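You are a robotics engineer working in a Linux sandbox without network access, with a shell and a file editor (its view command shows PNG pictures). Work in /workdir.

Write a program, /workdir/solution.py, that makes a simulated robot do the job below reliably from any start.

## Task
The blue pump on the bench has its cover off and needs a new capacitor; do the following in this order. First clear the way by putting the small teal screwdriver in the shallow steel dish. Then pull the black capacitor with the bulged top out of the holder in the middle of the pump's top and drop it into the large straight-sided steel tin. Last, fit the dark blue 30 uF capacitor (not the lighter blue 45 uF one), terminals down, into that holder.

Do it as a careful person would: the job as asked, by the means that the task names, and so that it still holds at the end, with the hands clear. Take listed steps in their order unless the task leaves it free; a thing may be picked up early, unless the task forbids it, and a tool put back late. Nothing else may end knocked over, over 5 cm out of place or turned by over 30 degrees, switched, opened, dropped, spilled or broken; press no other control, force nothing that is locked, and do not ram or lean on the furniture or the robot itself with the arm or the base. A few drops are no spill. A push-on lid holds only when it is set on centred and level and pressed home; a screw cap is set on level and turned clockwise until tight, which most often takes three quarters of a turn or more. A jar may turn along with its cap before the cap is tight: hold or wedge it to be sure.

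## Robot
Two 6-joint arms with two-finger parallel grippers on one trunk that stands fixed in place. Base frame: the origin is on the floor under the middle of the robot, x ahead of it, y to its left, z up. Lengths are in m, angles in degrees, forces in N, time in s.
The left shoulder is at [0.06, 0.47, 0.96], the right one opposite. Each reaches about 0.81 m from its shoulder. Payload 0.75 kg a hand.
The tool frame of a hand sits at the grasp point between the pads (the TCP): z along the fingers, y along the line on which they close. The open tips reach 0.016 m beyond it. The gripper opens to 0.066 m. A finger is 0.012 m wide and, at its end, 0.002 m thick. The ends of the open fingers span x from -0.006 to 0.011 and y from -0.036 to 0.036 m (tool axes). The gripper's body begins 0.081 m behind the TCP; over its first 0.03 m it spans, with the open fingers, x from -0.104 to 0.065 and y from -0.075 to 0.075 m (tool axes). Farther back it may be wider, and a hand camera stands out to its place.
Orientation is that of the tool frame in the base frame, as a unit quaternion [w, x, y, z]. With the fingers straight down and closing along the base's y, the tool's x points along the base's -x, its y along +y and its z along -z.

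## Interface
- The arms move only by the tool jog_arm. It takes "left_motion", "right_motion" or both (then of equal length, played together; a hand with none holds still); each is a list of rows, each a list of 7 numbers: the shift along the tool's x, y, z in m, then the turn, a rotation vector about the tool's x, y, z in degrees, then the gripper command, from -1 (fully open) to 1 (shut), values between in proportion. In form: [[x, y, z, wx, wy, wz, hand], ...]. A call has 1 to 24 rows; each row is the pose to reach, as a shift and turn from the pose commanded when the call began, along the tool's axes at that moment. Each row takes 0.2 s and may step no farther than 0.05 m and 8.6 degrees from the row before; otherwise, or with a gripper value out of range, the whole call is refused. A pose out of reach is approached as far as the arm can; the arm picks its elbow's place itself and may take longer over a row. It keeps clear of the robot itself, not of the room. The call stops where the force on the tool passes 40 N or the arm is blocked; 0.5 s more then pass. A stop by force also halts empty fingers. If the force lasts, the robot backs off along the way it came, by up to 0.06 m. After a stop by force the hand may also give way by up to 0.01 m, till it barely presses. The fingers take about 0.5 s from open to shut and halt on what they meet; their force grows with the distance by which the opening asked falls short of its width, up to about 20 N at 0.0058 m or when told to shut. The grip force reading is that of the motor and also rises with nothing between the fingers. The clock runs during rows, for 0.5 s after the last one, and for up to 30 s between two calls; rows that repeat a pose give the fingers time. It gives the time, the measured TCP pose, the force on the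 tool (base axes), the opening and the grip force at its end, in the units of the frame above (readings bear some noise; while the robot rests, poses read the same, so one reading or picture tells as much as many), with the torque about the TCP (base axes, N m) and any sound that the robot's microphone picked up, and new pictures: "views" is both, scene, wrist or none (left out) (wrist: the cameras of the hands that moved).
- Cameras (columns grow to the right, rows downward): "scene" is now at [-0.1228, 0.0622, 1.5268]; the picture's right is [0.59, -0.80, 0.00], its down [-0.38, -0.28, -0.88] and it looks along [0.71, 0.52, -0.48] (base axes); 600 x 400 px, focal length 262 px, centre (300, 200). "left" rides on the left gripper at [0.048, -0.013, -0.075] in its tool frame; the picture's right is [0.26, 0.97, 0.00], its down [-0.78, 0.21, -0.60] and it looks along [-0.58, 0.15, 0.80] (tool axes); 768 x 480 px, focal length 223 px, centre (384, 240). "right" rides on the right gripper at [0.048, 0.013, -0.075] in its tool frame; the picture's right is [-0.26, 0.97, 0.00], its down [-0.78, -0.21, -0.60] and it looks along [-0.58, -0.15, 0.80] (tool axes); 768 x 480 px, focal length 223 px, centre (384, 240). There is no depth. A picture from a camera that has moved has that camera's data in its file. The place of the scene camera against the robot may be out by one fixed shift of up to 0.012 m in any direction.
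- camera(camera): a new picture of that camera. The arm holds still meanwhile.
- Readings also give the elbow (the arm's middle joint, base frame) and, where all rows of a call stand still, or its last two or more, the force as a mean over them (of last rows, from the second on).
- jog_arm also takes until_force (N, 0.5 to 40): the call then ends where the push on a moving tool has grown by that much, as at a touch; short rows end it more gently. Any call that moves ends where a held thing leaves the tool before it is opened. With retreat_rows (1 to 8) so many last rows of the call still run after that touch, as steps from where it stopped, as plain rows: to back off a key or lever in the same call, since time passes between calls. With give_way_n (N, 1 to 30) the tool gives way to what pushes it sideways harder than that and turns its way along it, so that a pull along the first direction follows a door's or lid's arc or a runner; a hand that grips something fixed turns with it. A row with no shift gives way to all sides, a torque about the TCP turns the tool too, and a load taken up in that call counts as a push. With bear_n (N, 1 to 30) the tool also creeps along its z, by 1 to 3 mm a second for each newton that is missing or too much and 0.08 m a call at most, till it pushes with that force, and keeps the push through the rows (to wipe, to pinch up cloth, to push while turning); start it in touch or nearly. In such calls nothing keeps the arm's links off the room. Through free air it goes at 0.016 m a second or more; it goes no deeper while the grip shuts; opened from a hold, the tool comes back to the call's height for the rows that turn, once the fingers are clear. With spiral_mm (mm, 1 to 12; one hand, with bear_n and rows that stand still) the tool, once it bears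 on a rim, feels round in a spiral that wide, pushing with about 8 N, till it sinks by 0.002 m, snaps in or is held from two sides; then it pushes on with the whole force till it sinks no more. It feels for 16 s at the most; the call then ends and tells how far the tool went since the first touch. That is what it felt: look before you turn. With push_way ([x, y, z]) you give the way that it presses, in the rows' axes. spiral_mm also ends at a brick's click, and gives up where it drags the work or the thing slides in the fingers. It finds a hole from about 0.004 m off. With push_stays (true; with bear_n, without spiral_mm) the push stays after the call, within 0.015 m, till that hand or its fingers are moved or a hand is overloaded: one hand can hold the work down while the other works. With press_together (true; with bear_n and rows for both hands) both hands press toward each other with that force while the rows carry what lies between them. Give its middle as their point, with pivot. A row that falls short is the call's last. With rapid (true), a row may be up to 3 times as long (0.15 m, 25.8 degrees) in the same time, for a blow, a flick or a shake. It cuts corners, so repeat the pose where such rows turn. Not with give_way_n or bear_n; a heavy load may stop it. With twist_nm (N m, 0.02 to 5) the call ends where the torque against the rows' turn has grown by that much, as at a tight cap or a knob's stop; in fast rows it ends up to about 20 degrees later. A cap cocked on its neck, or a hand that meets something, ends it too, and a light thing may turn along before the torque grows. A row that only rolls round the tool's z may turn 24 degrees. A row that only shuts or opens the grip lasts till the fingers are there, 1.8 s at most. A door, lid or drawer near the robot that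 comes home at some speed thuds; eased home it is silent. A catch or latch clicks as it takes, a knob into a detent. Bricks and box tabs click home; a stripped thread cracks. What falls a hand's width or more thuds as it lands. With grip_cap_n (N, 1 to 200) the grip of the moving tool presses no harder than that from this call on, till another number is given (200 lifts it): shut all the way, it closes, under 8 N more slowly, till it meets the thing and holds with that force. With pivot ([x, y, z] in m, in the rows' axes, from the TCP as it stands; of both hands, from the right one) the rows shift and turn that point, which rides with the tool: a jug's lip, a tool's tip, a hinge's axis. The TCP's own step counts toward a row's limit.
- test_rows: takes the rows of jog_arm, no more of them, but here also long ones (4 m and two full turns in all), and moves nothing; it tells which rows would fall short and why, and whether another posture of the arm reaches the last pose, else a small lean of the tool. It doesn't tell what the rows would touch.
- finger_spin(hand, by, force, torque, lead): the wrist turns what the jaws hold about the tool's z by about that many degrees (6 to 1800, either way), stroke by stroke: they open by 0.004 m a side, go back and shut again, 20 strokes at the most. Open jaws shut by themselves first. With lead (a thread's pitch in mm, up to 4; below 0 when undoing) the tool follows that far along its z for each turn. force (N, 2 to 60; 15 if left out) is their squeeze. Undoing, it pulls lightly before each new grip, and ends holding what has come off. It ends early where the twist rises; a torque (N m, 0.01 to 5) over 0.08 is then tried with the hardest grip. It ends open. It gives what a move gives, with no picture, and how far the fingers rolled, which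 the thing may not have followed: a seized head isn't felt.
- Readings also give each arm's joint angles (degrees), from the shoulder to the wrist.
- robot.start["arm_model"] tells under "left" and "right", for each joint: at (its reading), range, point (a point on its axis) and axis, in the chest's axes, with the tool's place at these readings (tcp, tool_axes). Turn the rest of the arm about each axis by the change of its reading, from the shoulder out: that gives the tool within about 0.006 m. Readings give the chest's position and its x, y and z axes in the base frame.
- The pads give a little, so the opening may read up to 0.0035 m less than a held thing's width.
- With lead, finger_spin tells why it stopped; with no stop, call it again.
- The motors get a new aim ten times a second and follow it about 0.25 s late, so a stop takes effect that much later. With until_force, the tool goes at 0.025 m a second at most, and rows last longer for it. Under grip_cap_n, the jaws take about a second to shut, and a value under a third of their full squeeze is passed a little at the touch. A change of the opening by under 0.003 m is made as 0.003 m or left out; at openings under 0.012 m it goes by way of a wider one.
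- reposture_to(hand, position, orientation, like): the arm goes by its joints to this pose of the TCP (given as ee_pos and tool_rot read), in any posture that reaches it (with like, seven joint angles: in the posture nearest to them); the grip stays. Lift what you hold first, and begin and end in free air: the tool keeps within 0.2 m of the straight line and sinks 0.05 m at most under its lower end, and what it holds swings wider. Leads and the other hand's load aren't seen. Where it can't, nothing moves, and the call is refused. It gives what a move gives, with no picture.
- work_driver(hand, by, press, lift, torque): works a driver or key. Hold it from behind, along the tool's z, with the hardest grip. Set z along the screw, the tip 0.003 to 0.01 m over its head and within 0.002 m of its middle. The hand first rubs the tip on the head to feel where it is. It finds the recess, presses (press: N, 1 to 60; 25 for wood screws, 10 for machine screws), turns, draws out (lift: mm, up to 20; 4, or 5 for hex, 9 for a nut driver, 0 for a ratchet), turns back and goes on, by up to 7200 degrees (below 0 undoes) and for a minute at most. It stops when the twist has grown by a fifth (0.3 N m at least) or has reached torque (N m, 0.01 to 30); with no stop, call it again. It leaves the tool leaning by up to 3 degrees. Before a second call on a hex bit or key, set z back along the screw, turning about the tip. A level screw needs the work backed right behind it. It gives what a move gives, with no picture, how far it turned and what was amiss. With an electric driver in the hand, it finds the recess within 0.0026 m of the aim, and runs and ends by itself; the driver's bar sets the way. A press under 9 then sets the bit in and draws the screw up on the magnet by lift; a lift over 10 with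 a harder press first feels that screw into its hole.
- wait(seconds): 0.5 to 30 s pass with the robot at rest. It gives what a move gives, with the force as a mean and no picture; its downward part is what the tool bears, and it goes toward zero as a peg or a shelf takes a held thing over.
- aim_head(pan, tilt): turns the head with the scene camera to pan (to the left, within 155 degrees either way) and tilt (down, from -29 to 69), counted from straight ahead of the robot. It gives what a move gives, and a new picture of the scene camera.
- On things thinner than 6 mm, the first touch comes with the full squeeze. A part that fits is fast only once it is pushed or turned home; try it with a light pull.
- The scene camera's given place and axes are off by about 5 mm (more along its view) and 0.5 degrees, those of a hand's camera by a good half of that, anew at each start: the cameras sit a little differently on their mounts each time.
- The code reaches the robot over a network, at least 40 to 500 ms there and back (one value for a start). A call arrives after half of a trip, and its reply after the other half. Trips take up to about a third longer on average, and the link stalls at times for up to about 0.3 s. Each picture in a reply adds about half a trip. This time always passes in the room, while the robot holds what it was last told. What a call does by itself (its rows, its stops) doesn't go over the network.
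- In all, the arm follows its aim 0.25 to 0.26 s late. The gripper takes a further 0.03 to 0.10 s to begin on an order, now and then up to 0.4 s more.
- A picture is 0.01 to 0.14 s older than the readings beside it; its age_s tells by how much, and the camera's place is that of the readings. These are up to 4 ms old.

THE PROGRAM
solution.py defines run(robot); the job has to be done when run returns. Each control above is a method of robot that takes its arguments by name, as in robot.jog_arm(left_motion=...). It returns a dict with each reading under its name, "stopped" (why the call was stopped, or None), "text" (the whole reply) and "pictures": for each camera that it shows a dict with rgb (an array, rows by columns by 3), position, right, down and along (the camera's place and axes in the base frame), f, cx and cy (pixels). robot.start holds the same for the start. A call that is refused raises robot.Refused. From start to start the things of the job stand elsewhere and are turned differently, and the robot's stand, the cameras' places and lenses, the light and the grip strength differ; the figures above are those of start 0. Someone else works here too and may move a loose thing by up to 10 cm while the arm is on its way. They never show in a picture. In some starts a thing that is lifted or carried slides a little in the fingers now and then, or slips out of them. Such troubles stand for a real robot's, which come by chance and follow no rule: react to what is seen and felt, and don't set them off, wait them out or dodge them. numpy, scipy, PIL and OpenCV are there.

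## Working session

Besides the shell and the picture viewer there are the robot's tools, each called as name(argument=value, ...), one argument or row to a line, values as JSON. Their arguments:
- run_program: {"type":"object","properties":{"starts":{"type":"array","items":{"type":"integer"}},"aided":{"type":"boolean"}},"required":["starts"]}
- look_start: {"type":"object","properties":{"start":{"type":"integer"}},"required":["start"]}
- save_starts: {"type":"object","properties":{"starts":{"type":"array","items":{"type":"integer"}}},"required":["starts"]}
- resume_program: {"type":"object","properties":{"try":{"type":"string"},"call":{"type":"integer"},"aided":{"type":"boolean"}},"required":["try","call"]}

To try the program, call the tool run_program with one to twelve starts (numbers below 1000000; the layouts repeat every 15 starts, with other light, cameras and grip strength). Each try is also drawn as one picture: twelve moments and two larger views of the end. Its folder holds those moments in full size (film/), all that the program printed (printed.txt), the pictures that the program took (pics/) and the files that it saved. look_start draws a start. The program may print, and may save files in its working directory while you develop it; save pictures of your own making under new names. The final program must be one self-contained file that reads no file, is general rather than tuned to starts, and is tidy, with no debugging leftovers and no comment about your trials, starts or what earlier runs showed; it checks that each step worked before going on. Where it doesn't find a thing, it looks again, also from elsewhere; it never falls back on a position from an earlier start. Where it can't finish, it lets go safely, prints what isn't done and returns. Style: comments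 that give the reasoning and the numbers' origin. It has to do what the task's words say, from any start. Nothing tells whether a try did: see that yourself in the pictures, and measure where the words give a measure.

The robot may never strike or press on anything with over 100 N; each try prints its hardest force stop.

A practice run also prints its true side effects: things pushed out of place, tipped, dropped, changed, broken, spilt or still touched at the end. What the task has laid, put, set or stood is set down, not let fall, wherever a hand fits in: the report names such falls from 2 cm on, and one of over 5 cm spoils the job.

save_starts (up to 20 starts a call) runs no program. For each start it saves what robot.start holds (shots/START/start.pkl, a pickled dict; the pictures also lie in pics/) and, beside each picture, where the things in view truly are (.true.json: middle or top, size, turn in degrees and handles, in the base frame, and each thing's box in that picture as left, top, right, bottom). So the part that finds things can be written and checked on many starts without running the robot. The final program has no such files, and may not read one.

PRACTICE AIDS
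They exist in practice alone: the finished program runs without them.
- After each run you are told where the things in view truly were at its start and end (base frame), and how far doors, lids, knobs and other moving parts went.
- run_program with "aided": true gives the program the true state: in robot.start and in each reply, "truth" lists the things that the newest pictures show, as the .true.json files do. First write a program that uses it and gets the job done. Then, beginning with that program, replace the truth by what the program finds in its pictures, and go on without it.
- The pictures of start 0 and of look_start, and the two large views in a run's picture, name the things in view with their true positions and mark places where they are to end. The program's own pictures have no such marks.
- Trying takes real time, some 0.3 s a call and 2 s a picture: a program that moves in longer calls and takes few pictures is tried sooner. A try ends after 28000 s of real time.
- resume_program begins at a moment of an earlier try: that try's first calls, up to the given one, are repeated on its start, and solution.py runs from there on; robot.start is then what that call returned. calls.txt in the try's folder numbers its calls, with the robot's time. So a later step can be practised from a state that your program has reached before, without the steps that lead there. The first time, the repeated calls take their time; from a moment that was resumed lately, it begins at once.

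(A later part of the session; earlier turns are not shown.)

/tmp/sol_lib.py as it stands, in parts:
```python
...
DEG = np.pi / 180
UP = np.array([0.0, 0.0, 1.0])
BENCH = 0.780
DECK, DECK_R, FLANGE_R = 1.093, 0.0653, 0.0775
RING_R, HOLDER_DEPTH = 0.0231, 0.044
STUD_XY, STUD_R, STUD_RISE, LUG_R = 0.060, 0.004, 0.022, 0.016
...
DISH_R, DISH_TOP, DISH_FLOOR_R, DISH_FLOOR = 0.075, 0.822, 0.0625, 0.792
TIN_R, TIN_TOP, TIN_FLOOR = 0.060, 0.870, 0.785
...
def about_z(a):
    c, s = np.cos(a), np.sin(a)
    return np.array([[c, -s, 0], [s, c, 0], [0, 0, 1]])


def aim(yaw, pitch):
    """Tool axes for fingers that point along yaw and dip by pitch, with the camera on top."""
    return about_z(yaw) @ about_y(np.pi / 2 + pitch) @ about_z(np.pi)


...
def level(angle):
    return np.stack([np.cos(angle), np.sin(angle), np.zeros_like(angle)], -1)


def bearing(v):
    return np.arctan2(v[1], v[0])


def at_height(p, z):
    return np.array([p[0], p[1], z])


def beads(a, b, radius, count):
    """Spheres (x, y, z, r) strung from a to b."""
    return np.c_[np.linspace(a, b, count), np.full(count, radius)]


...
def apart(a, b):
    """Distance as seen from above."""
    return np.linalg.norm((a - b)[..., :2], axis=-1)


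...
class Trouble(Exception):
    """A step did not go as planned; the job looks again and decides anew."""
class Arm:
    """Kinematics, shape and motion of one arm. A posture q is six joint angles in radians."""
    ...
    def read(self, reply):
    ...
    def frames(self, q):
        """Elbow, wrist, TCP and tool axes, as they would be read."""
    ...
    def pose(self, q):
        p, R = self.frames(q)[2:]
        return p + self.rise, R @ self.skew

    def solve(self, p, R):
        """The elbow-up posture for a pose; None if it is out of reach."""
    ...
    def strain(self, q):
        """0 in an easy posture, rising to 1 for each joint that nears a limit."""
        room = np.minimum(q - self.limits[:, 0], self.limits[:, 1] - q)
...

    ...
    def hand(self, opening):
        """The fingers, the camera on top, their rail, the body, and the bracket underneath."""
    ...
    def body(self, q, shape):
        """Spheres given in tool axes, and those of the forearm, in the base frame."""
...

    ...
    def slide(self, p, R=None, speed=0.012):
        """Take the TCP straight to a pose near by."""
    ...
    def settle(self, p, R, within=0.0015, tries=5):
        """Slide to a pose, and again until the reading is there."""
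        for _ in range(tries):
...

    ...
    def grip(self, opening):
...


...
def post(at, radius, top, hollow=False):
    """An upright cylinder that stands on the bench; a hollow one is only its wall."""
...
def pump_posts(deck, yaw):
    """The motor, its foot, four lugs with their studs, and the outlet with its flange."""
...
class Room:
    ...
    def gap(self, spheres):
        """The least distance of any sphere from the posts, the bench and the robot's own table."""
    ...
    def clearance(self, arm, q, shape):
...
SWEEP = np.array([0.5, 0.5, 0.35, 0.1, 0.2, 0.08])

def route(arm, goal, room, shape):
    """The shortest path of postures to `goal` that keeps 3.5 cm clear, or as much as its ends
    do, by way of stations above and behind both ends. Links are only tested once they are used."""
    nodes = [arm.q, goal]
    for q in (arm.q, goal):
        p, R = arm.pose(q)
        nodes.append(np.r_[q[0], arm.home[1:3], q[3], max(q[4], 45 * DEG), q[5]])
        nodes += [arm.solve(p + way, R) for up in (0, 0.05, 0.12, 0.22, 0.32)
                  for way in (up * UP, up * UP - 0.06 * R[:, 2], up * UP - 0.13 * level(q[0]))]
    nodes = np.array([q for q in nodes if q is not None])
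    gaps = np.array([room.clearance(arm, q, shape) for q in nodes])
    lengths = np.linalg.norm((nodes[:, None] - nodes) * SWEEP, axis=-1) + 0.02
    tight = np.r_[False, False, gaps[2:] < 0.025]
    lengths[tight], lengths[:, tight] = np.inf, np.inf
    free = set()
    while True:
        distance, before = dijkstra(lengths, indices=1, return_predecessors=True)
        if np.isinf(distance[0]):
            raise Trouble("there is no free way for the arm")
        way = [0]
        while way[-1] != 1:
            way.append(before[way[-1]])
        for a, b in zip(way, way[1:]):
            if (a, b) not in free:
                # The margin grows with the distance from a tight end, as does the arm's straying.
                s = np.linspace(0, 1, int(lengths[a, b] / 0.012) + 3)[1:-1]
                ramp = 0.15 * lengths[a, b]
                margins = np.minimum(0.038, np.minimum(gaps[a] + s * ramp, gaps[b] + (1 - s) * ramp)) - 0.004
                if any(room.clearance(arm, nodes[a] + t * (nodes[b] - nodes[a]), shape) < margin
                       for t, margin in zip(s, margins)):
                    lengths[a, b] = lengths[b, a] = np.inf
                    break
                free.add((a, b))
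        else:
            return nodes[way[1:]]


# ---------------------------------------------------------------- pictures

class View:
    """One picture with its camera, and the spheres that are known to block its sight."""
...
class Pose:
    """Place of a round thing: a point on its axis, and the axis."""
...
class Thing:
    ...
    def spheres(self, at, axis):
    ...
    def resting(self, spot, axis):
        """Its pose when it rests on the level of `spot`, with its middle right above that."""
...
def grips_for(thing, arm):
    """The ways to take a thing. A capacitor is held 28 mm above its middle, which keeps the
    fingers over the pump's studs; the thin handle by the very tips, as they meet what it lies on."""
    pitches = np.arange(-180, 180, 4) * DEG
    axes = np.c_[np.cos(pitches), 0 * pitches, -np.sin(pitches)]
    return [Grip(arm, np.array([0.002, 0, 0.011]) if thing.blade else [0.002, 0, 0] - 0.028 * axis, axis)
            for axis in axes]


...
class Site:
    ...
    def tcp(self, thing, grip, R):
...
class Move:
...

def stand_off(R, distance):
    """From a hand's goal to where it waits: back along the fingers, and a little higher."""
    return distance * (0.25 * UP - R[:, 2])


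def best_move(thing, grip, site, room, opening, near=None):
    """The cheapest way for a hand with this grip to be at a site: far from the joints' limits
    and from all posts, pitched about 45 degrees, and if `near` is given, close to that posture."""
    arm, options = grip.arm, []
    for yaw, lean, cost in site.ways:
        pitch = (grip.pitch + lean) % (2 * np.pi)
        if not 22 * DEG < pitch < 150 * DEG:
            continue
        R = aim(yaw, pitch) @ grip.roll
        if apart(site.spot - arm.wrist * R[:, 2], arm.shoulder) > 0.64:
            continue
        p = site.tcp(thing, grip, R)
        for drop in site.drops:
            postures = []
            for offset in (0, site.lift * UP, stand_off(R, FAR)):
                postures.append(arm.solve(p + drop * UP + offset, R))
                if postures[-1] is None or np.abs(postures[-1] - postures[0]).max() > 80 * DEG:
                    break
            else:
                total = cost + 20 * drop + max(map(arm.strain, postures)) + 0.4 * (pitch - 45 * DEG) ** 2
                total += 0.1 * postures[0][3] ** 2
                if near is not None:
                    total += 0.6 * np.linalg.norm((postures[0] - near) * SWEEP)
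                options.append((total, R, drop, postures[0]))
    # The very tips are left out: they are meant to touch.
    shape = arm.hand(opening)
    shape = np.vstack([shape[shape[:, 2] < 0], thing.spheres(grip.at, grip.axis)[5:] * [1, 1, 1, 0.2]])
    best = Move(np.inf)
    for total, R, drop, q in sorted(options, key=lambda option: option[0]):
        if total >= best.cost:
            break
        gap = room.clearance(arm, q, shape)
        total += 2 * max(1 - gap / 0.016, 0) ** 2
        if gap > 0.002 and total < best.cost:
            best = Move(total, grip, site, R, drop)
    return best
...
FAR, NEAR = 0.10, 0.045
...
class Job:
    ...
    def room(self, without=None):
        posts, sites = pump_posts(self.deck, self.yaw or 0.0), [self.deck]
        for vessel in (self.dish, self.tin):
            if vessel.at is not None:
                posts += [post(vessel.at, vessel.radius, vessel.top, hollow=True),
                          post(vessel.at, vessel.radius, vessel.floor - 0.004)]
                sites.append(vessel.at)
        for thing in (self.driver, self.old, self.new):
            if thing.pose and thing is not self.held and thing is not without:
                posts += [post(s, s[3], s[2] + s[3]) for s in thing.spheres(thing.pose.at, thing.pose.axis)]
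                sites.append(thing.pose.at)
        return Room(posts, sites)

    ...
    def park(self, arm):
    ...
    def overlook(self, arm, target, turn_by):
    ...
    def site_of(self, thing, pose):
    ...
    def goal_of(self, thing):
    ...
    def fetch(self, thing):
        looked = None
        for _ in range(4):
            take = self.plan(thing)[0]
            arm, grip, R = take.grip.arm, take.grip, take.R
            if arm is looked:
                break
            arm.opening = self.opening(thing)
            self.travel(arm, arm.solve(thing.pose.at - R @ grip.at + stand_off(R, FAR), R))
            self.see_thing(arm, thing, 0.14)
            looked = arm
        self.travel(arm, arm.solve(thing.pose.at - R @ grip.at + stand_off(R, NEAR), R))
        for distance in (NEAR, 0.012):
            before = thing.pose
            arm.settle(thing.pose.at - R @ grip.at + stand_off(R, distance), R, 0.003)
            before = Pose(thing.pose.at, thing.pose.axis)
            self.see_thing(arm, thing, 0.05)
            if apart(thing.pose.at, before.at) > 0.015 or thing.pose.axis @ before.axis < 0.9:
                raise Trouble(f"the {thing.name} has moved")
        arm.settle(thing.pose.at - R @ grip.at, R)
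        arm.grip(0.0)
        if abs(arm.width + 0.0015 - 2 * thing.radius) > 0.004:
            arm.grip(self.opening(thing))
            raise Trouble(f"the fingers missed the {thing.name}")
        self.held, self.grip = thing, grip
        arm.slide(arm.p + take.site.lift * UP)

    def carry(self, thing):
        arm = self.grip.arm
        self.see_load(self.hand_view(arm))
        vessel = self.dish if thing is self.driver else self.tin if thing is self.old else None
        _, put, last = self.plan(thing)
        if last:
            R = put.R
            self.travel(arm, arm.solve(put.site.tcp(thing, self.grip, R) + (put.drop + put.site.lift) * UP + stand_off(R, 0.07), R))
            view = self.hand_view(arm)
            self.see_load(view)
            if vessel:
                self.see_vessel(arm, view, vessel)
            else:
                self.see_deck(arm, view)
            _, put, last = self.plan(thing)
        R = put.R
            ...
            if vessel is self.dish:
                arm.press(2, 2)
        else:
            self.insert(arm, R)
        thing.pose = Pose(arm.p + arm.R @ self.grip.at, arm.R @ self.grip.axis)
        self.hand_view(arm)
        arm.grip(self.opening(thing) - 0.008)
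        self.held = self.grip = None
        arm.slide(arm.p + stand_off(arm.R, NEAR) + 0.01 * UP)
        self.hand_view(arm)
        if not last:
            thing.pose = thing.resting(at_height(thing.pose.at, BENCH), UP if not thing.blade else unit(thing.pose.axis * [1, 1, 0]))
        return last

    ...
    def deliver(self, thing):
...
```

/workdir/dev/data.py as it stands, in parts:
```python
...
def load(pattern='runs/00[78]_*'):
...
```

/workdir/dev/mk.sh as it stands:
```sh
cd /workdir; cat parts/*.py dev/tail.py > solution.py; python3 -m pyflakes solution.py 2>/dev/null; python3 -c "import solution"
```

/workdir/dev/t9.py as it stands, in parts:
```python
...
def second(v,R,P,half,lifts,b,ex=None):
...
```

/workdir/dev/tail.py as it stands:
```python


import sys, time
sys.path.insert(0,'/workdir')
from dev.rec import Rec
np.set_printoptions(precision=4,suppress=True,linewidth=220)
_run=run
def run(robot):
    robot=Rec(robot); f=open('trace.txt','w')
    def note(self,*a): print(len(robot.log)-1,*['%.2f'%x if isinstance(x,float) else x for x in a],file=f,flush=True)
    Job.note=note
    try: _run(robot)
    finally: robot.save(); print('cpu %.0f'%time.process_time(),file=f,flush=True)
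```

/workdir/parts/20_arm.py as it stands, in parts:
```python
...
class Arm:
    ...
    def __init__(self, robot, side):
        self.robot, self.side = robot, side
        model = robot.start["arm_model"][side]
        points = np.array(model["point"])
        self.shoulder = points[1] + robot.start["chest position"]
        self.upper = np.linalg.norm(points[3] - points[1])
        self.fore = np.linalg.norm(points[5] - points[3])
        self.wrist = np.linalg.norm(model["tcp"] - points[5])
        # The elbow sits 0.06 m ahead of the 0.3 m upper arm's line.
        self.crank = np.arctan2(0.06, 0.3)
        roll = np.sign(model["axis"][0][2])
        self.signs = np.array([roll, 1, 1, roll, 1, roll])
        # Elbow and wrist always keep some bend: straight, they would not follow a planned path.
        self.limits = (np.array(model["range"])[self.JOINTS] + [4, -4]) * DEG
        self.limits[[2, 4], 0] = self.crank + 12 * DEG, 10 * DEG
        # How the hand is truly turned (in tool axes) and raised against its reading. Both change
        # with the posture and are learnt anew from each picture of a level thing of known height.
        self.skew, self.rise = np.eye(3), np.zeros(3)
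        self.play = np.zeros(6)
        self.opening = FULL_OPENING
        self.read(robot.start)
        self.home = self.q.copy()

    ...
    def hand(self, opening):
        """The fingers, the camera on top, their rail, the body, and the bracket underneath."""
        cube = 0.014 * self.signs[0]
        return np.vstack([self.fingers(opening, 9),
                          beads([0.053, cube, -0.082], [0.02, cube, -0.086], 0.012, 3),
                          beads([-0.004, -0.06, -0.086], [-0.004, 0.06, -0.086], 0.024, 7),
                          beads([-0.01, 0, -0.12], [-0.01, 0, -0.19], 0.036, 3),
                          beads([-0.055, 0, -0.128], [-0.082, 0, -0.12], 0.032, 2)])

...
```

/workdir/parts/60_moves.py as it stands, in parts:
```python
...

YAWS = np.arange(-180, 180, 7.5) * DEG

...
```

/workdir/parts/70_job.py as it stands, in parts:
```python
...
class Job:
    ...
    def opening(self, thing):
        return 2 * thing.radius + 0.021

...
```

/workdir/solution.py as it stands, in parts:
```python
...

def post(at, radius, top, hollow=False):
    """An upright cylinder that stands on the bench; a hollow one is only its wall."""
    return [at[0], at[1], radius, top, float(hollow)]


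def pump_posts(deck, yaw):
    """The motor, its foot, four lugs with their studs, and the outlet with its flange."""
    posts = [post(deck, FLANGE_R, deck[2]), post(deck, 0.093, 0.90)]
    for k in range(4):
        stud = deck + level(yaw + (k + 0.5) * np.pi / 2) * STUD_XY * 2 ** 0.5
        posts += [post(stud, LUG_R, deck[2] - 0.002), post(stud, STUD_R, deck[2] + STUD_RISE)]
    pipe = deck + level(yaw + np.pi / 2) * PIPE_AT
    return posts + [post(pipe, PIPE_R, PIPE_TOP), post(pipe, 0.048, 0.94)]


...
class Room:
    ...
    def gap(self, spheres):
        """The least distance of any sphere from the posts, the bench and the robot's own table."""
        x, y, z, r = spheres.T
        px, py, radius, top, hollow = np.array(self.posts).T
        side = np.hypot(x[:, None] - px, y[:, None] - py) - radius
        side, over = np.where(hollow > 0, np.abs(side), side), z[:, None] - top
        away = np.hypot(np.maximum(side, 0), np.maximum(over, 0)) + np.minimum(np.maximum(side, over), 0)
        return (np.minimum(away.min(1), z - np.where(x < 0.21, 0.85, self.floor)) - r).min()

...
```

```bash
cd /workdir && python3 - <<'EOF'
import re
s=open('parts/30_plan.py').read()
i=s.index('def route(')
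s=s[:i]+'''def route(arm, goal, room, shape):
    """A path of postures to `goal` that keeps 3.5 cm clear, or near its ends as much as they do.
    It is first sought by way of stations above and behind both ends, then among scattered ones."""
    ends = np.array([arm.q, goal])
    gaps = np.array([room.clearance(arm, q, shape) for q in ends])
    stations = []
    for q in ends:
        p, R = arm.pose(q)
        stations.append(np.r_[q[0], arm.home[1:3], q[3], max(q[4], 45 * DEG), q[5]])
        stations += [arm.solve(p + way, R) for up in (0, 0.05, 0.12, 0.22, 0.32)
                     for way in (up * UP, up * UP - 0.06 * R[:, 2], up * UP - 0.13 * level(q[0]))]
    stations = [q for q in stations if q is not None]
    random = np.random.default_rng(0)
    for growth in (0.15, 0.1, 0.05, 0.0):
        def free(q):
            # The margin grows with the distance from a tight end, as does the arm's straying.
            away = np.linalg.norm((q - ends) * SWEEP, axis=1)
            return room.clearance(arm, q, shape) > min(0.038, *(gaps + growth * away)) - 0.004

        way = shortest_way(np.array([*ends, *filter(free, stations)]), free)
        if way is not None:
            return way
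        scatter = random.normal(size=(40, 6)) * np.array([10, 15, 15, 10, 15, 15]) * DEG
        stations += list(np.clip(random.choice(stations, 40) + scatter, *arm.limits.T))
    raise Trouble("there is no free way for the arm")


def shortest_way(nodes, free):
    """From the first posture to the second. A link is only tested once a shortest way uses it."""
    lengths = np.linalg.norm((nodes[:, None] - nodes) * SWEEP, axis=-1) + 0.02
    tested = set()
    for _ in range(400):
        distance, before = dijkstra(lengths, indices=1, return_predecessors=True)
        if np.isinf(distance[0]):
            break
        way = [0]
        while way[-1] != 1:
            way.append(before[way[-1]])
        for a, b in zip(way, way[1:]):
            between = np.linspace(nodes[a], nodes[b], int(lengths[a, b] / 0.012) + 3)[1:-1]
            if (a, b) not in tested and not all(map(free, between)):
                lengths[a, b] = lengths[b, a] = np.inf
                break
            tested.add((a, b))
        else:
            return nodes[way[1:]]
    return None
'''
open('parts/30_plan.py','w').write(s)

s=open('parts/60_moves.py').read()
i=s.index('def stand_off(')
s=s[:i]+'''def stand_off(R, distance):
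    """From a hand's goal to where it waits: back along the fingers, and somewhat higher."""
    return distance * (0.35 * UP - R[:, 2])


def best_move(thing, grip, site, room, opening, near=None):
    """The cheapest way for a hand with this grip to be at a site: far from the joints' limits
    and from all posts, pitched about 45 degrees, and if `near` is given, close to that posture.
    The hand stays on the robot's side of the site, where the bench is known to be free."""
    arm, options = grip.arm, []
    outward = level(bearing(site.spot - arm.shoulder))
    for yaw, lean, cost in site.ways:
        pitch = (grip.pitch + lean) % (2 * np.pi)
        fingers = level(yaw) * np.cos(pitch)
        if not 22 * DEG < pitch < 150 * DEG or fingers @ outward < -0.1:
            continue
        if apart(site.spot - arm.wrist * fingers, arm.shoulder) > 0.64:
            continue
        R = aim(yaw, pitch) @ grip.roll
        p = site.tcp(thing, grip, R)
        for drop in site.drops:
            postures = []
            for offset in (0, site.lift * UP, stand_off(R, FAR)):
                postures.append(arm.solve(p + drop * UP + offset, R))
                if postures[-1] is None or np.abs(postures[-1] - postures[0]).max() > 80 * DEG:
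                    break
            else:
                total = cost + 20 * drop + max(map(arm.strain, postures)) + 0.4 * (pitch - 45 * DEG) ** 2
                total += 0.1 * postures[0][3] ** 2
                if near is not None:
                    total += 0.4 * np.linalg.norm((postures[0] - near) * SWEEP)
                options.append((total, R, drop, postures))
    # The very tips are left out: they are meant to touch.
    shape = arm.hand(opening)
    shape = np.vstack([shape[shape[:, 2] < 0], thing.spheres(grip.at, grip.axis)[5:] * [1, 1, 1, 0.2]])
    best = Move(np.inf)
    for total, R, drop, postures in sorted(options, key=lambda option: option[0]):
        if total >= best.cost:
            break
        gaps = np.array([room.clearance(arm, q, shape) for q in postures])
        total += 2 * np.maximum(1 - gaps / [0.016, 0.02, 0.035], 0).max() ** 2
        if gaps.min() > 0.002 and total < best.cost:
            best = Move(total, grip, site, R, drop)
    return best
'''
s=s.replace("np.array([0.002, 0, 0.011])","np.array([0.001, 0, 0.012])")
open('parts/60_moves.py','w').write(s)

s=open('parts/70_job.py').read()
s=s.replace('''        arm.settle(thing.pose.at - R @ grip.at, R)
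        arm.grip(0.0)''','''        p = thing.pose.at - R @ grip.at
        arm.settle(p + 0.004 * UP, R, 0.002)
        arm.slide(p, R)
        arm.grip(0.0)''')
s=s.replace("        arm.slide(arm.p + take.site.lift * UP)\n","        arm.settle(arm.p + take.site.lift * UP, arm.R, 0.005)\n")
s=s.replace("(put.drop + put.site.lift) * UP + stand_off(R, 0.07), R))","put.drop * UP + stand_off(R, FAR), R))")
s=s.replace("        arm.slide(arm.p + stand_off(arm.R, NEAR) + 0.01 * UP)\n","        arm.settle(arm.p + stand_off(arm.R, NEAR), arm.R, 0.008)\n")
s=s.replace("        posts, sites = pump_posts(self.deck, self.yaw or 0.0), [self.deck]\n","        posts, sites = pump_posts(self.deck, self.yaw or 0.0), [self.deck]\n        posts += [post(arm.shoulder, 0.08, 1.0) for arm in self.arms]\n")
open('parts/70_job.py','w').write(s)
EOF
cat > dev/sim.py <<'EOF'
"""Kinematic stand-in: perfect arms, vision replaced by the truth. Tests planning on all layouts."""
import json,time,copy,sys
from dev.lib import *
import sol_lib
def truth(k): return {t['name']:t for t in json.load(open(f'/workdir/shots/{k}/pics/000_scene.true.json'))['things']}
class Sim:
    class Refused(Exception): pass
    def __init__(s,k): s.start=pickle.load(open(f'/workdir/shots/{k}/start.pkl','rb')); s.rows=0; s.gap=1
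def setq(arm,q): arm.q=np.array(q); arm.read_p,arm.read_R=arm.frames(q)[2:]
def setup(k,seed=None):
    r=Sim(k); job=Job(r); T=truth(k); rng=np.random.default_rng(seed)
    def send(arm,goals,**o):
        r.rows+=len(goals); setq(arm,goals[-1]); arm.width=arm.opening if arm.opening else 2*job.cur.radius-.0015
    Arm.send=send
    job.deck=at_height(T['bulged capacitor']['centre'],DECK); job.yaw=(T['bulged capacitor']['yaw']-130)*DEG
    job.dish.at=at_height(T['nut dish']['centre'],DISH_TOP); job.tin.at=at_height(T['scrap tin']['centre'],TIN_TOP)
    job.old.pose=job.old.resting(job.deck-HOLDER_DEPTH*UP,UP); job.new.pose=job.new.resting(at_height(T[CAP]['centre'],BENCH),UP)
    ax=level(np.array(T['small screwdriver']['yaw']*DEG)); job.driver.pose=Pose(at_height(np.array(T['small screwdriver']['centre'])-.02*ax,DECK+.0068),ax)
    return job,r
if __name__=='__main__':
  for k in map(int,sys.argv[1:]) if sys.argv[1:] else range(15):
    job,r=setup(k); out=[]; t0=time.process_time()
    for n in ('see_thing','see_load','see_vessel','see_deck','hand_view'): setattr(job,n,lambda *a:None)
    job.insert=lambda arm,R: arm.slide(arm.p-.056*UP)
    job.note=lambda *a: None
    plan=job.plan; plans=[]
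    def pl(thing):
        o=plan(thing)
        if not job.held: plans.append(o)
        return o
    job.plan=pl
    fetch=job.fetch
    def fe(thing):
        fetch(thing); take,put,last=plans[-1]
        d=lambda R:'%d/%d'%(bearing(R[:,2])/DEG,np.arcsin(-R[2,2])/DEG*(1 if R[2,0]>0 else -1))
        out.append('%s %s %s>%s %.1f+%.1f%s'%(thing.name[:3],take.grip.arm.side[0],d(take.R),d(put.R),take.cost,put.cost,' d%d'%(put.drop*1e3) if last else ' via %s'%put.site.spot[:2]))
    job.fetch=fe
    try:
        arm=min(job.arms,key=lambda a:apart(a.shoulder,job.deck)); job.overlook(arm,job.deck,.25)
        for t in (job.driver,job.old,job.new): job.cur=t; job.deliver(t)
        for a in job.arms: job.park(a)
    except Trouble as e: out.append('!!! '+str(e))
    print(k,' | '.join(out),'rows',r.rows,'cpu %.0f'%(time.process_time()-t0),flush=True)
EOF
timeout 550 python3 -m dev.sim
```

```text
0 scr l 29/62>112/62 1.6+0.3 d0 | bul l 29/59>-90/59 0.2+0.4 d15 | 30  l 97/51>37/51 0.2+0.0 d0 rows 315 cpu 10
1 scr r 30/38>142/48 2.5+0.3 d0 | bul l -22/35>22/35 0.3+0.1 via [0.37 0.01] | bul r 75/59>119/59 0.2+0.4 d15 | 30  r 14/59>37/59 0.2+0.0 via [0.37 0.01] | 30  l 14/35>-22/35 0.3+0.1 d0 rows 533 cpu 50
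2 scr l -9/-54>-52/-63 2.8+0.9 d0 | bul l -14/35>-75/35 0.2+1.1 d30 | 30  r 52/55>45/55 0.2+0.0 via [0.37 0.12] | 30  l 44/48>-14/48 0.2+0.0 d0 rows 408 cpu 11
3 scr r 30/38>-45/48 2.5+0.3 d0 | bul l -22/35>29/35 0.3+0.1 via [0.36 0.1 ] | bul r 45/59>-75/59 0.2+0.4 d15 | 30  r 14/59>45/59 0.2+0.0 via [0.36 0.06] | 30  l 29/35>-22/35 0.3+0.1 d0 rows 530 cpu 41
4 scr l -10/58>29/58 2.0+0.3 d0 | bul l 0/35>-67/35 0.2+0.9 d30 | 30  l 29/40>-37/40 1.0+0.0 d0 rows 226 cpu 6
5 scr l 29/62>120/62 1.6+0.3 d0 | bul l 29/59>-90/59 0.2+0.4 d15 | 30  l 67/59>75/59 0.3+0.0 d0 rows 323 cpu 12
6 scr l -9/-54>-37/-63 2.8+0.9 d0 | bul l -7/40>-75/40 0.2+0.7 d30 | !!! no way is found to move the 30 uF capacitor rows 201 cpu 4
7 scr l 75/58>105/58 2.3+0.3 d0 | bul l 67/59>14/59 0.2+0.3 d15 | 30  l 52/55>59/55 0.3+0.0 d0 rows 209 cpu 16
8 scr l 29/62>90/62 1.6+0.4 d0 | bul l 29/59>97/59 0.2+0.4 d15 | 30  l 0/55>37/55 0.2+0.0 d0 rows 298 cpu 10
9 scr l -10/58>45/58 1.6+0.3 d0 | bul l 0/51>-45/51 0.2+0.4 d15 | 30  l -29/48>-7/48 0.3+0.0 d0 rows 218 cpu 7
10 scr l 75/49>97/59 2.4+0.3 d0 | bul l 59/51>29/51 0.3+0.4 d15 | 30  l 37/44>59/44 0.4+0.0 d0 rows 204 cpu 9
11 scr l 75/58>105/58 2.3+0.3 d0 | bul l 67/59>-37/59 0.2+0.4 d15 | 30  l 90/51>59/51 0.2+0.0 d0 rows 256 cpu 17
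12 scr l -9/-54>-60/-63 2.8+0.9 d0 | bul l -14/48>37/48 0.2+0.1 via [0.38 0.1 ] | bul r 75/55>127/55 0.2+0.4 d15 | 30  l -7/40>-14/40 0.7+0.0 d0 rows 442 cpu 22Traceback (most recent call last):
  File "<frozen runpy>", line 203, in _run_module_as_main
  File "<frozen runpy>", line 88, in _run_code
  File "/workdir/dev/sim.py", line 22, in <module>
    job,r=setup(k); out=[]; t0=time.process_time()
          ~~~~~^^^
  File "/workdir/dev/sim.py", line 15, in setup
    job.deck=at_height(T['bulged capacitor']['centre'],DECK); job.yaw=(T['bulged capacitor']['yaw']-130)*DEG
                       ~^^^^^^^^^^^^^^^^^^^^
KeyError: 'bulged capacitor'
```

```bash
cd /workdir && python3 - <<'EOF'
s=open('dev/sim.py').read()
s=s.replace("job.deck=at_height(T['bulged capacitor']['centre'],DECK); job.yaw=(T['bulged capacitor']['yaw']-130)*DEG","P=T['blue submersible pump']; job.yaw=np.array((P['yaw']-90)*DEG); job.deck=at_height(P['centre']-.039*level(job.yaw+np.pi/2),DECK)")
s=s.replace("ax=level(np.array(T['small screwdriver']['yaw']*DEG)); job.driver.pose=Pose(at_height(np.array(T['small screwdriver']['centre'])-.02*ax,DECK+.0068),ax)","job.driver.pose=Pose(job.deck+about_z(job.yaw)@[-.0235,-.049,.0068],-level(job.yaw))")
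open('dev/sim.py','w').write(s)
EOF
python3 - <<'EOF'
from dev.sim import *
np.set_printoptions(precision=3)
for k in range(15):
    job,r=setup(k); T=truth(k); M=about_z(job.yaw).T
    f=lambda p:(M@(np.array(p)-job.deck))[:2]
    print(k,'deck',job.deck[:2],'yaw %d'%(job.yaw/DEG),'new',f(job.new.pose.at),'dish',f(job.dish.at),'tin',f(job.tin.at),'L',f(job.arms[0].shoulder),'R',f(job.arms[1].shoulder), f(T['small screwdriver']['centre']) if 'small screwdriver' in T else '')
EOF
python3 dev/mont.py shots/6/pics/000_scene.png shots/4/pics/000_scene.png -s 1.3
```

```text
0 deck [0.32  0.842] yaw 45 new [ 0.112 -0.189] dish [-0.143 -0.221] tin [-0.108 -0.406] L [-0.447 -0.08 ] R [-1.112 -0.744] [-0.047 -0.049]Traceback (most recent call last):
  File "<stdin>", line 4, in <module>
  File "/workdir/dev/sim.py", line 15, in setup
    P=T['blue submersible pump']; job.yaw=np.array((P['yaw']-90)*DEG); job.deck=at_height(P['centre']-.039*level(job.yaw+np.pi/2),DECK)
      ~^^^^^^^^^^^^^^^^^^^^^^^^^
KeyError: 'blue submersible pump'
```

View /workdir/pics/m.png

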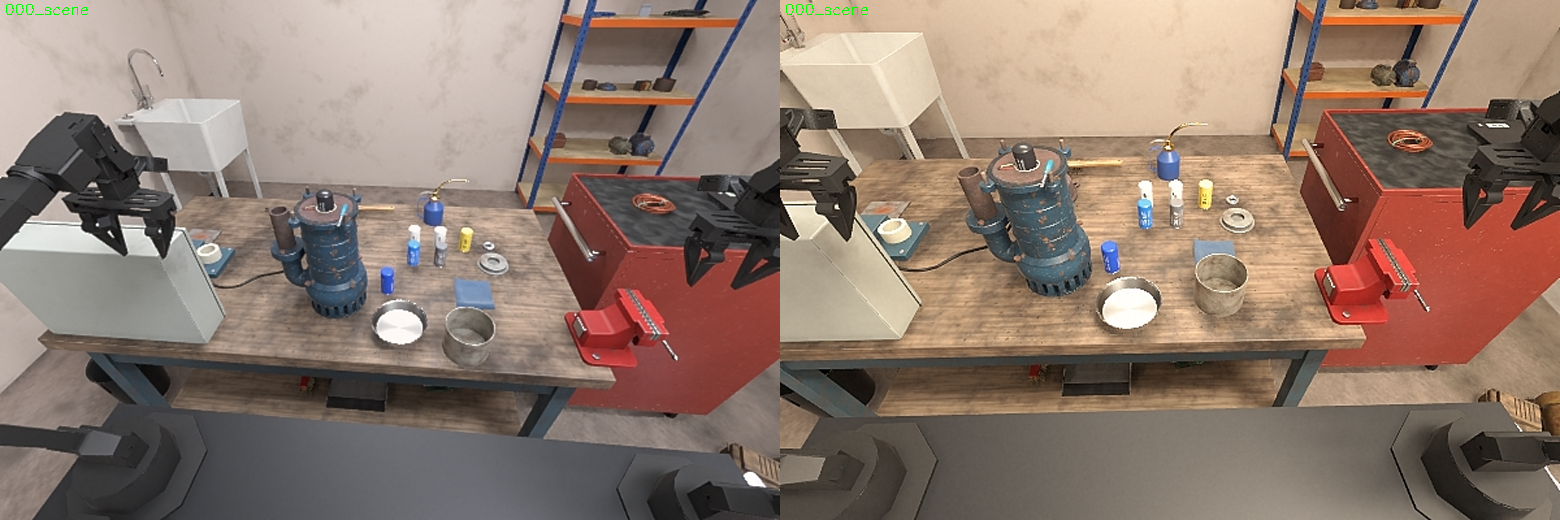

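```bash
cd /workdir && python3 - <<'EOF'
s=open('dev/sim.py').read()
s=s.replace("    P=T['blue submersible pump']; job.yaw=np.array((P['yaw']-90)*DEG); job.deck=at_height(P['centre']-.039*level(job.yaw+np.pi/2),DECK)",
"""    if 'bulged capacitor' in T: job.deck=at_height(T['bulged capacitor']['centre'],DECK); job.yaw=np.array((T['bulged capacitor']['yaw']-130)*DEG)
    else: P=T['blue submersible pump']; job.yaw=np.array((P['yaw']-90)*DEG); job.deck=at_height(P['centre']-.039*level(job.yaw+np.pi/2),DECK)""")
open('dev/sim.py','w').write(s)
EOF
python3 - <<'EOF'
from dev.sim import *
np.set_printoptions(precision=3)
for k in range(15):
    job,r=setup(k); T=truth(k); M=about_z(job.yaw).T
    f=lambda p:(M@(np.array(p)-job.deck))[:2]
    print(k,'deck',job.deck[:2],'yaw %d'%(job.yaw/DEG),'new',f(job.new.pose.at),'dish',f(job.dish.at),'tin',f(job.tin.at),'L',f(job.arms[0].shoulder),'R',f(job.arms[1].shoulder),'dL %.2f dR %.2f'%tuple(apart(job.new.pose.at,a.shoulder) for a in job.arms))
job,r=setup(6); thing=job.new; job.old.pose=None; job.driver.pose=None
src=job.site_of(thing,thing.pose)
for arm in job.arms:
  for g in grips_for(thing,arm):
    if 20*DEG<g.pitch<70*DEG:
        m=best_move(thing,g,src,job.room(),.061); m2=best_move(thing,g,job.goal_of(thing),job.room(without=thing),.05)
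        print(arm.side,'%.0f %.1f %.1f'%(g.pitch/DEG,m.cost,m2.cost),end=' | ')
EOF
```

```text
0 deck [0.318 0.841] yaw 45 new [ 0.114 -0.189] dish [-0.141 -0.221] tin [-0.106 -0.406] L [-0.445 -0.08 ] R [-1.11  -0.745] dL 0.57 dR 1.34
1 deck [0.52 0.07] yaw 0 new [ 0.036 -0.242] dish [-0.141 -0.203] tin [-0.114 -0.403] L [-0.46  0.4 ] R [-0.46 -0.54] dL 0.81 dR 0.58
2 deck [0.52 0.17] yaw 0 new [ 0.046 -0.284] dish [-0.135 -0.19 ] tin [-0.132 -0.368] L [-0.46  0.3 ] R [-0.46 -0.64] dL 0.77 dR 0.62
3 deck [0.52 0.07] yaw 0 new [ 0.047 -0.222] dish [-0.155 -0.186] tin [-0.117 -0.385] L [-0.46  0.4 ] R [-0.46 -0.54] dL 0.80 dR 0.60
4 deck [0.57 0.27] yaw 0 new [ 0.005 -0.137] dish [-0.135 -0.19 ] tin [-0.094 -0.402] L [-0.51  0.2 ] R [-0.51 -0.74] dL 0.62 dR 0.79
5 deck [0.318 0.841] yaw 45 new [-0.001 -0.262] dish [-0.156 -0.193] tin [-0.095 -0.384] L [-0.445 -0.08 ] R [-1.11  -0.745] dL 0.48 dR 1.21
6 deck [0.57 0.22] yaw 0 new [ 0.038 -0.145] dish [-0.111 -0.191] tin [-0.151 -0.366] L [-0.51  0.25] R [-0.51 -0.69] dL 0.68 dR 0.77
7 deck [0.389 0.771] yaw 45 new [ 0.064 -0.2  ] dish [-0.135 -0.19 ] tin [-0.098 -0.402] L [-0.445  0.02 ] R [-1.11  -0.645] dL 0.56 dR 1.26
8 deck [0.318 0.841] yaw 45 new [ 0.106 -0.314] dish [-0.116 -0.201] tin [-0.161 -0.387] L [-0.445 -0.08 ] R [-1.109 -0.745] dL 0.60 dR 1.29
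9 deck [0.52 0.27] yaw 0 new [ 0.048 -0.26 ] dish [-0.151 -0.195] tin [-0.121 -0.382] L [-0.46  0.2 ] R [-0.46 -0.74] dL 0.69 dR 0.70
10 deck [0.46  0.841] yaw 45 new [ 0.12  -0.236] dish [-0.104 -0.192] tin [-0.109 -0.373] L [-0.545  0.02 ] R [-1.21  -0.644] dL 0.71 dR 1.39
11 deck [0.389 0.771] yaw 45 new [ 0.059 -0.229] dish [-0.107 -0.193] tin [-0.161 -0.402] L [-0.445  0.02 ] R [-1.11  -0.645] dL 0.56 dR 1.24
12 deck [0.52 0.17] yaw 0 new [ 0.021 -0.187] dish [-0.127 -0.227] tin [-0.099 -0.401] L [-0.46  0.3 ] R [-0.46 -0.64] dL 0.68 dR 0.66Traceback (most recent call last):
  File "<stdin>", line 4, in <module>
  File "/workdir/dev/sim.py", line 16, in setup
    else: P=T['blue submersible pump']; job.yaw=np.array((P['yaw']-90)*DEG); job.deck=at_height(P['centre']-.039*level(job.yaw+np.pi/2),DECK)
            ~^^^^^^^^^^^^^^^^^^^^^^^^^
KeyError: 'blue submersible pump'
```

```bash
cd /workdir && python3 - <<'EOF'
from dev.sim import *
for k in (13,14):
    print(k,{n:(t['centre'],t.get('yaw')) for n,t in truth(k).items()})
EOF
cat shots/13/pics/000_left.true.json | cut -c1-1500
```

```text
13 {'nut dish': ([0.449, 0.627, 0.801], -125.0), 'scrap tin': ([0.587, 0.503, 0.825], -107.0), 'new dark blue thirty microfarad capacitor': ([0.649, 0.692, 0.822], -93.0)}
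14 {'small screwdriver': ([0.525, -0.029, 1.1], 180.0), 'nut dish': ([0.444, -0.159, 0.801], 179.0), 'bulged capacitor': ([0.57, 0.02, 1.094], 130.0), 'scrap tin': ([0.458, -0.349, 0.825], 105.0), 'new dark blue thirty microfarad capacitor': ([0.586, -0.268, 0.822], -76.0)}
{"time_s": 0.0, "things": [{"name": "nut dish", "centre": [0.449, 0.627, 0.801], "size": [0.15, 0.146, 0.042], "yaw": -125.0, "tilt": 0, "foot_top_z": [0.78, 0.822], "box": [393, 178, 465, 241]}, {"name": "scrap tin", "centre": [0.587, 0.503, 0.825], "size": [0.12, 0.12, 0.09], "yaw": -107.0, "tilt": 0, "foot_top_z": [0.78, 0.87], "box": [328, 219, 383, 283]}, {"name": "new dark blue thirty microfarad capacitor", "centre": [0.649, 0.692, 0.822], "size": [0.04, 0.04, 0.085], "yaw": -93.0, "tilt": 0, "foot_top_z": [0.78, 0.865], "box": [412, 266, 432, 299]}]}
```

```bash
cd /workdir && python3 - <<'EOF'
s=open('dev/sim.py').read()
import re
i=s.index("    else: P=T['blue"); j=s.index('\n',i)
s=s[:i]+"    else: job.deck=np.array([.389,.841,DECK]); job.yaw=np.array(45*DEG)"+s[j:]
open('dev/sim.py','w').write(s)
EOF
python3 - <<'EOF'
from dev.sim import *
np.set_printoptions(precision=3)
job,r=setup(6); thing=job.new; job.old.pose=None; job.driver.pose=None
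src=job.site_of(thing,thing.pose)
for arm in job.arms:
  for g in grips_for(thing,arm):
    if 15*DEG<g.pitch<70*DEG:
        m=best_move(thing,g,src,job.room(),.061); m2=best_move(thing,g,job.goal_of(thing),job.room(without=thing),.05)
        print(arm.side,'%.0f %.1f %.1f'%(g.pitch/DEG,m.cost,m2.cost),end=' | ')
print()
room=job.room()
for arm in job.arms:
  for pitch in (10,15,20,25,30,35,40):
    g=[g for g in grips_for(thing,arm) if abs(g.pitch/DEG-pitch)<=2.1][0]; o=[]
    for yaw in range(-60,76,15):
        R=aim(yaw*DEG,g.pitch); q=arm.solve(src.tcp(thing,g,R),R)
        sh=arm.hand(.061); sh=sh[sh[:,2]<0]
        o.append('   .   ' if q is None else '%3d/%3.1f'%(1e3*room.clearance(arm,q,sh),arm.strain(q)))
    print(arm.side[0],pitch,*o)
EOF
timeout 550 python3 -m dev.sim 13 14
```

```text
left 16 inf inf | left 20 inf inf | left 24 2.5 0.4 | left 28 2.3 0.1 | left 32 inf 0.1 | left 36 inf 0.0 | left 40 inf 0.0 | left 44 inf 0.0 | left 48 inf 0.1 | left 52 inf 0.3 | left 56 inf 1.3 | left 60 inf inf | left 64 inf inf | left 68 inf inf | right 16 inf inf | right 20 inf inf | right 24 inf inf | right 28 inf inf | right 32 inf inf | right 36 inf inf | right 40 inf inf | right 44 inf inf | right 48 inf inf | right 52 inf inf | right 56 inf inf | right 60 inf inf | right 64 inf inf | right 68 inf inf | 
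l 10 -84/0.0 -67/0.2 -66/0.7 -45/0.0 -35/0.2    .       .       .       .       .   
l 15 -84/0.0 -55/0.1 -55/0.5 -46/0.0 -20/0.0    .       .       .       .       .   
l 20 -85/0.0 -52/0.2 -49/0.5 -46/0.0 -20/0.0  -7/1.0    .       .       .       .   
l 25 -85/0.0 -50/0.4 -48/0.6 -44/0.1 -21/0.0   2/0.8    .       .       .       .   
l 30 -85/0.1 -48/0.7 -47/0.9 -38/0.2 -22/0.0   3/0.8    .       .       .       .   
l 35 -78/0.1 -48/0.9    .    -31/0.2 -25/0.0   0/0.9    .       .       .       .   
l 40 -72/0.0 -47/0.6 -42/0.8 -31/0.1 -22/0.0  -2/1.0    .       .       .       .   
r 10    .       .       .       .       .       .       .       .       .       .   
r 15    .       .       .       .       .       .       .       .       .       .   
r 20    .       .       .       .       .       .       .       .       .       .   
r 25    .       .       .       .       .       .       .       .       .       .   
r 30    .       .       .       .       .       .       .       .       .       .   
r 35    .       .       .       .       .       .       .       .       .       .   
r 40    .       .       .       .       .       .       .       .       .       .   
13 scr l 29/62>105/62 2.0+0.3 d0 | bul l 29/55>-75/55 0.2+0.4 d15 | 30  l 7/55>67/55 0.2+0.0 d0 rows 297 cpu 9
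14 scr r 30/38>-52/48 2.5+0.3 d0 | bul l -29/24>37/24 0.5+0.9 via [0.43 0.09] | bul r 45/51>112/51 0.2+0.4 d15 | 30  r -29/51>45/51 0.3+0.0 via [0.43 0.09] | 30  l 37/27>-29/27 0.4+0.6 d0 rows 576 cpu 32
```

```bash
cd /workdir && python3 - <<'EOF'
s=open('parts/60_moves.py').read()
s=s.replace("if not 22 * DEG < pitch < 150 * DEG or","if not 14 * DEG < pitch < 166 * DEG or")
s=s.replace("YAWS = np.arange(-180, 180, 7.5) * DEG","YAWS = np.arange(-180, 180, 6) * DEG")
open('parts/60_moves.py','w').write(s)
EOF
timeout 550 python3 -m dev.sim 6 4; python3 - <<'EOF'
from dev.sim import *
np.set_printoptions(precision=3)
job,r=setup(6); thing=job.new; job.old.pose=None; job.driver.pose=None
src=job.site_of(thing,thing.pose); room=job.room()
for arm in job.arms:
  for g in grips_for(thing,arm):
        m=best_move(thing,g,src,job.room(),.061); m2=best_move(thing,g,job.goal_of(thing),job.room(without=thing),.05)
        if m.cost<9:
            q=arm.solve(src.tcp(thing,g,m.R),m.R); sh=arm.hand(.061); sh=sh[sh[:,2]<0]
            print(arm.side,'%.0f %.1f %.1f'%(g.pitch/DEG,m.cost,m2.cost),np.round(q/DEG),'%.0f'%(bearing(m.R[:,2])/DEG),'%.3f'%room.clearance(arm,q,sh))
EOF
```

```text
6 scr l -9/-54>-36/-63 2.8+0.9 d0 | bul l -12/40>-42/40 0.2+0.7 d30 | !!! no way is found to move the 30 uF capacitor rows 201 cpu 4
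4 scr l -9/58>36/58 2.0+0.3 d0 | bul l 0/35>-42/35 0.2+0.8 d30 | 30  l 29/40>-36/40 1.0+0.0 d0 rows 241 cpu 7
```

```bash
cd /workdir && python3 - <<'EOF'
from dev.sim import *
np.set_printoptions(precision=3)
job,r=setup(6); thing=job.new; job.old.pose=None; job.driver.pose=None
src=job.site_of(thing,thing.pose); room=job.room()
arm=job.arms[1]; print(arm.upper,arm.fore,arm.wrist,arm.shoulder,arm.limits.T/DEG, thing.pose.at)
for g in grips_for(thing,arm):
    if 0<g.pitch<30*DEG or g.pitch>150*DEG:
        R=aim(45*DEG,g.pitch) if g.pitch<1.5 else aim(225*DEG,g.pitch); p=src.tcp(thing,g,R)
        print('%.0f %.3f'%(g.pitch/DEG,np.linalg.norm(p-R[:,2]*arm.wrist-arm.shoulder)),end=' | ')
print()
arm=job.arms[0]
for pitch in (16,24,32,40,48,56):
    g=[g for g in grips_for(thing,arm) if abs(g.pitch/DEG-pitch)<=2.1][0]; o=[]
    for yaw in range(6,25,3):
        R=aim(yaw*DEG,g.pitch); p=src.tcp(thing,g,R); q=arm.solve(p,R)
        sh=arm.hand(.061); sh=sh[sh[:,2]<0]
        if q is None: o.append('(%.3f)      '%np.linalg.norm(p-R[:,2]*arm.wrist-arm.shoulder))
        else:
            h=np.vstack(arm.body(q,sh)); gp=[room.gap(s[None]) for s in h]
            o.append('%3d/%3.1f[%d] '%(1e3*min(gp),arm.strain(q),np.argmin(gp)-len(sh)))
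    print(arm.side[0],pitch,*o)
EOF
python3 dev/mont.py shots/4/pics/000_scene.png shots/9/pics/000_scene.png shots/14/pics/000_scene.png -r 110 90 330 260 -s 2.6 -c 3
```

```text
0.30580987557631295 0.3000373810044342 0.19970383070937825 [ 0.06 -0.47  0.96] [[-171.   -100.     23.31 -171.     10.   -171.  ]
 [ 171.     66.    174.    171.    122.    171.  ]] [0.608 0.075 0.823]
4 0.582 | 8 0.581 | 12 0.581 | 16 0.583 | 20 0.586 | 24 0.590 | 28 0.596 | 152 0.598 | 156 0.592 | 160 0.587 | 164 0.584 | 168 0.582 | 172 0.581 | 176 0.581 | 
l 16 -17/0.2[-1]  -17/0.4[-1]  -17/0.7[-1]  (0.576)       (0.586)       (0.595)       (0.605)      
l 24 -11/0.0[-12]   -5/0.2[-12]    0/0.4[-12]    2/0.8[-1]  (0.587)       (0.596)       (0.605)      
l 32 -13/0.0[-12]   -8/0.1[-12]   -3/0.3[-12]    1/0.8[-12]  (0.591)       (0.599)       (0.608)      
l 40 -16/0.1[-12]  -12/0.2[-12]   -7/0.5[-12]   -2/1.0[-12]  (0.598)       (0.605)       (0.613)      
l 48 -13/0.3[-12]  -10/0.6[-12]   -7/1.1[-12]  (0.601)       (0.607)       (0.613)       (0.620)      
l 56  -8/1.4[-12]  (0.603)       (0.608)       (0.613)       (0.618)       (0.623)       (0.629)      
```

View /workdir/pics/m.png

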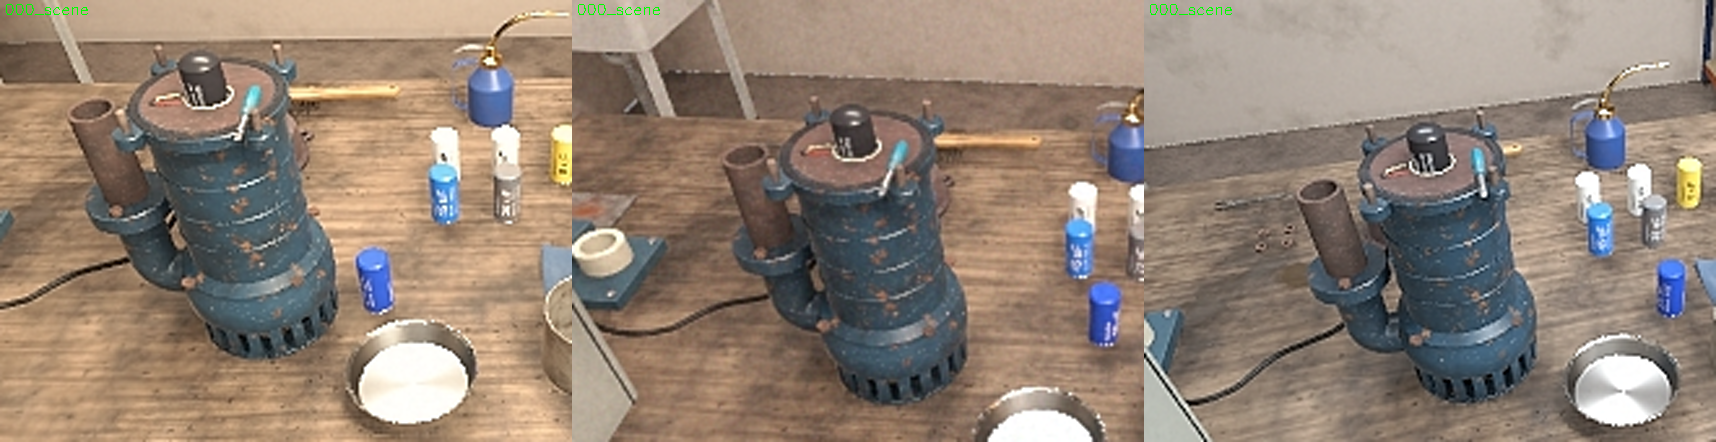

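```bash
cd /workdir && python3 - <<'EOF'
s=open('parts/30_plan.py').read()
s=s.replace('''def post(at, radius, top, hollow=False):
    """An upright cylinder that stands on the bench; a hollow one is only its wall."""
    return [at[0], at[1], radius, top, float(hollow)]''','''def post(at, radius, top, foot=0.0, hollow=False):
    """An upright cylinder; a hollow one is only its wall."""
    return [at[0], at[1], radius, top, foot, float(hollow)]''')
s=s.replace("posts += [post(stud, LUG_R, deck[2] - 0.002), post(stud, STUD_R, deck[2] + STUD_RISE)]","posts += [post(stud, LUG_R, deck[2] - 0.002, deck[2] - 0.03), post(stud, STUD_R, deck[2] + STUD_RISE, deck[2])]")
s=s.replace("px, py, radius, top, hollow = ","px, py, radius, top, foot, hollow = ")
s=s.replace("side), z[:, None] - top\n","side), np.maximum(z[:, None] - top, foot - z[:, None])\n")
open('parts/30_plan.py','w').write(s)
s=open('parts/20_arm.py').read()
s=s.replace('''                          beads([-0.004, -0.06, -0.086], [-0.004, 0.06, -0.086], 0.024, 7),
''','''                          beads([-0.004, -opening / 2 - 0.01, -0.074], [-0.004, opening / 2 + 0.01, -0.074], 0.02, 2),
                          beads([-0.015, -0.058, -0.097], [-0.015, 0.058, -0.097], 0.018, 7),
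                          beads([0.007, -0.058, -0.097], [0.007, 0.058, -0.097], 0.018, 7),
''')
s=s.replace("+ [4, -4]) * DEG","+ [3, -3]) * DEG")
open('parts/20_arm.py','w').write(s)
s=open('parts/70_job.py').read()
s=s.replace("        return 2 * thing.radius + 0.021","        return 2 * thing.radius + (0.018 if thing.blade else 0.021)")
open('parts/70_job.py','w').write(s)
EOF
timeout 550 python3 -m dev.sim 6 4 2 10 12; sh dev/mk.sh
```

```text
6 scr l -9/-54>-48/-63 2.8+0.9 d0 | bul l -12/40>-42/40 0.2+0.7 d30 | 30  l 12/-27>18/-27 3.4+1.5 d0 rows 304 cpu 6
4 scr l -9/58>36/58 2.0+0.3 d0 | bul l 0/35>-72/35 0.2+0.8 d30 | 30  l 36/40>-36/40 1.0+0.0 d0 rows 229 cpu 6
2 scr l -9/-54>-54/-63 2.9+0.9 d0 | bul l -17/35>-72/35 0.2+1.0 d30 | 30  r 54/55>48/55 0.2+0.0 via [0.37 0.12] | 30  l 42/48>-54/48 0.2+0.0 d0 rows 412 cpu 15
10 scr l 75/53>96/53 2.8+0.3 d0 | bul l 59/51>29/51 0.3+0.4 d15 | 30  l 36/44>59/44 0.4+0.0 d0 rows 205 cpu 10
12 scr l -9/-54>-60/-63 2.9+0.9 d0 | bul l -12/48>42/48 0.2+0.1 via [0.38 0.1 ] | bul r 78/55>132/55 0.2+0.4 d15 | 30  l -12/44>-18/44 0.3+0.0 d0 rows 443 cpu 29
```

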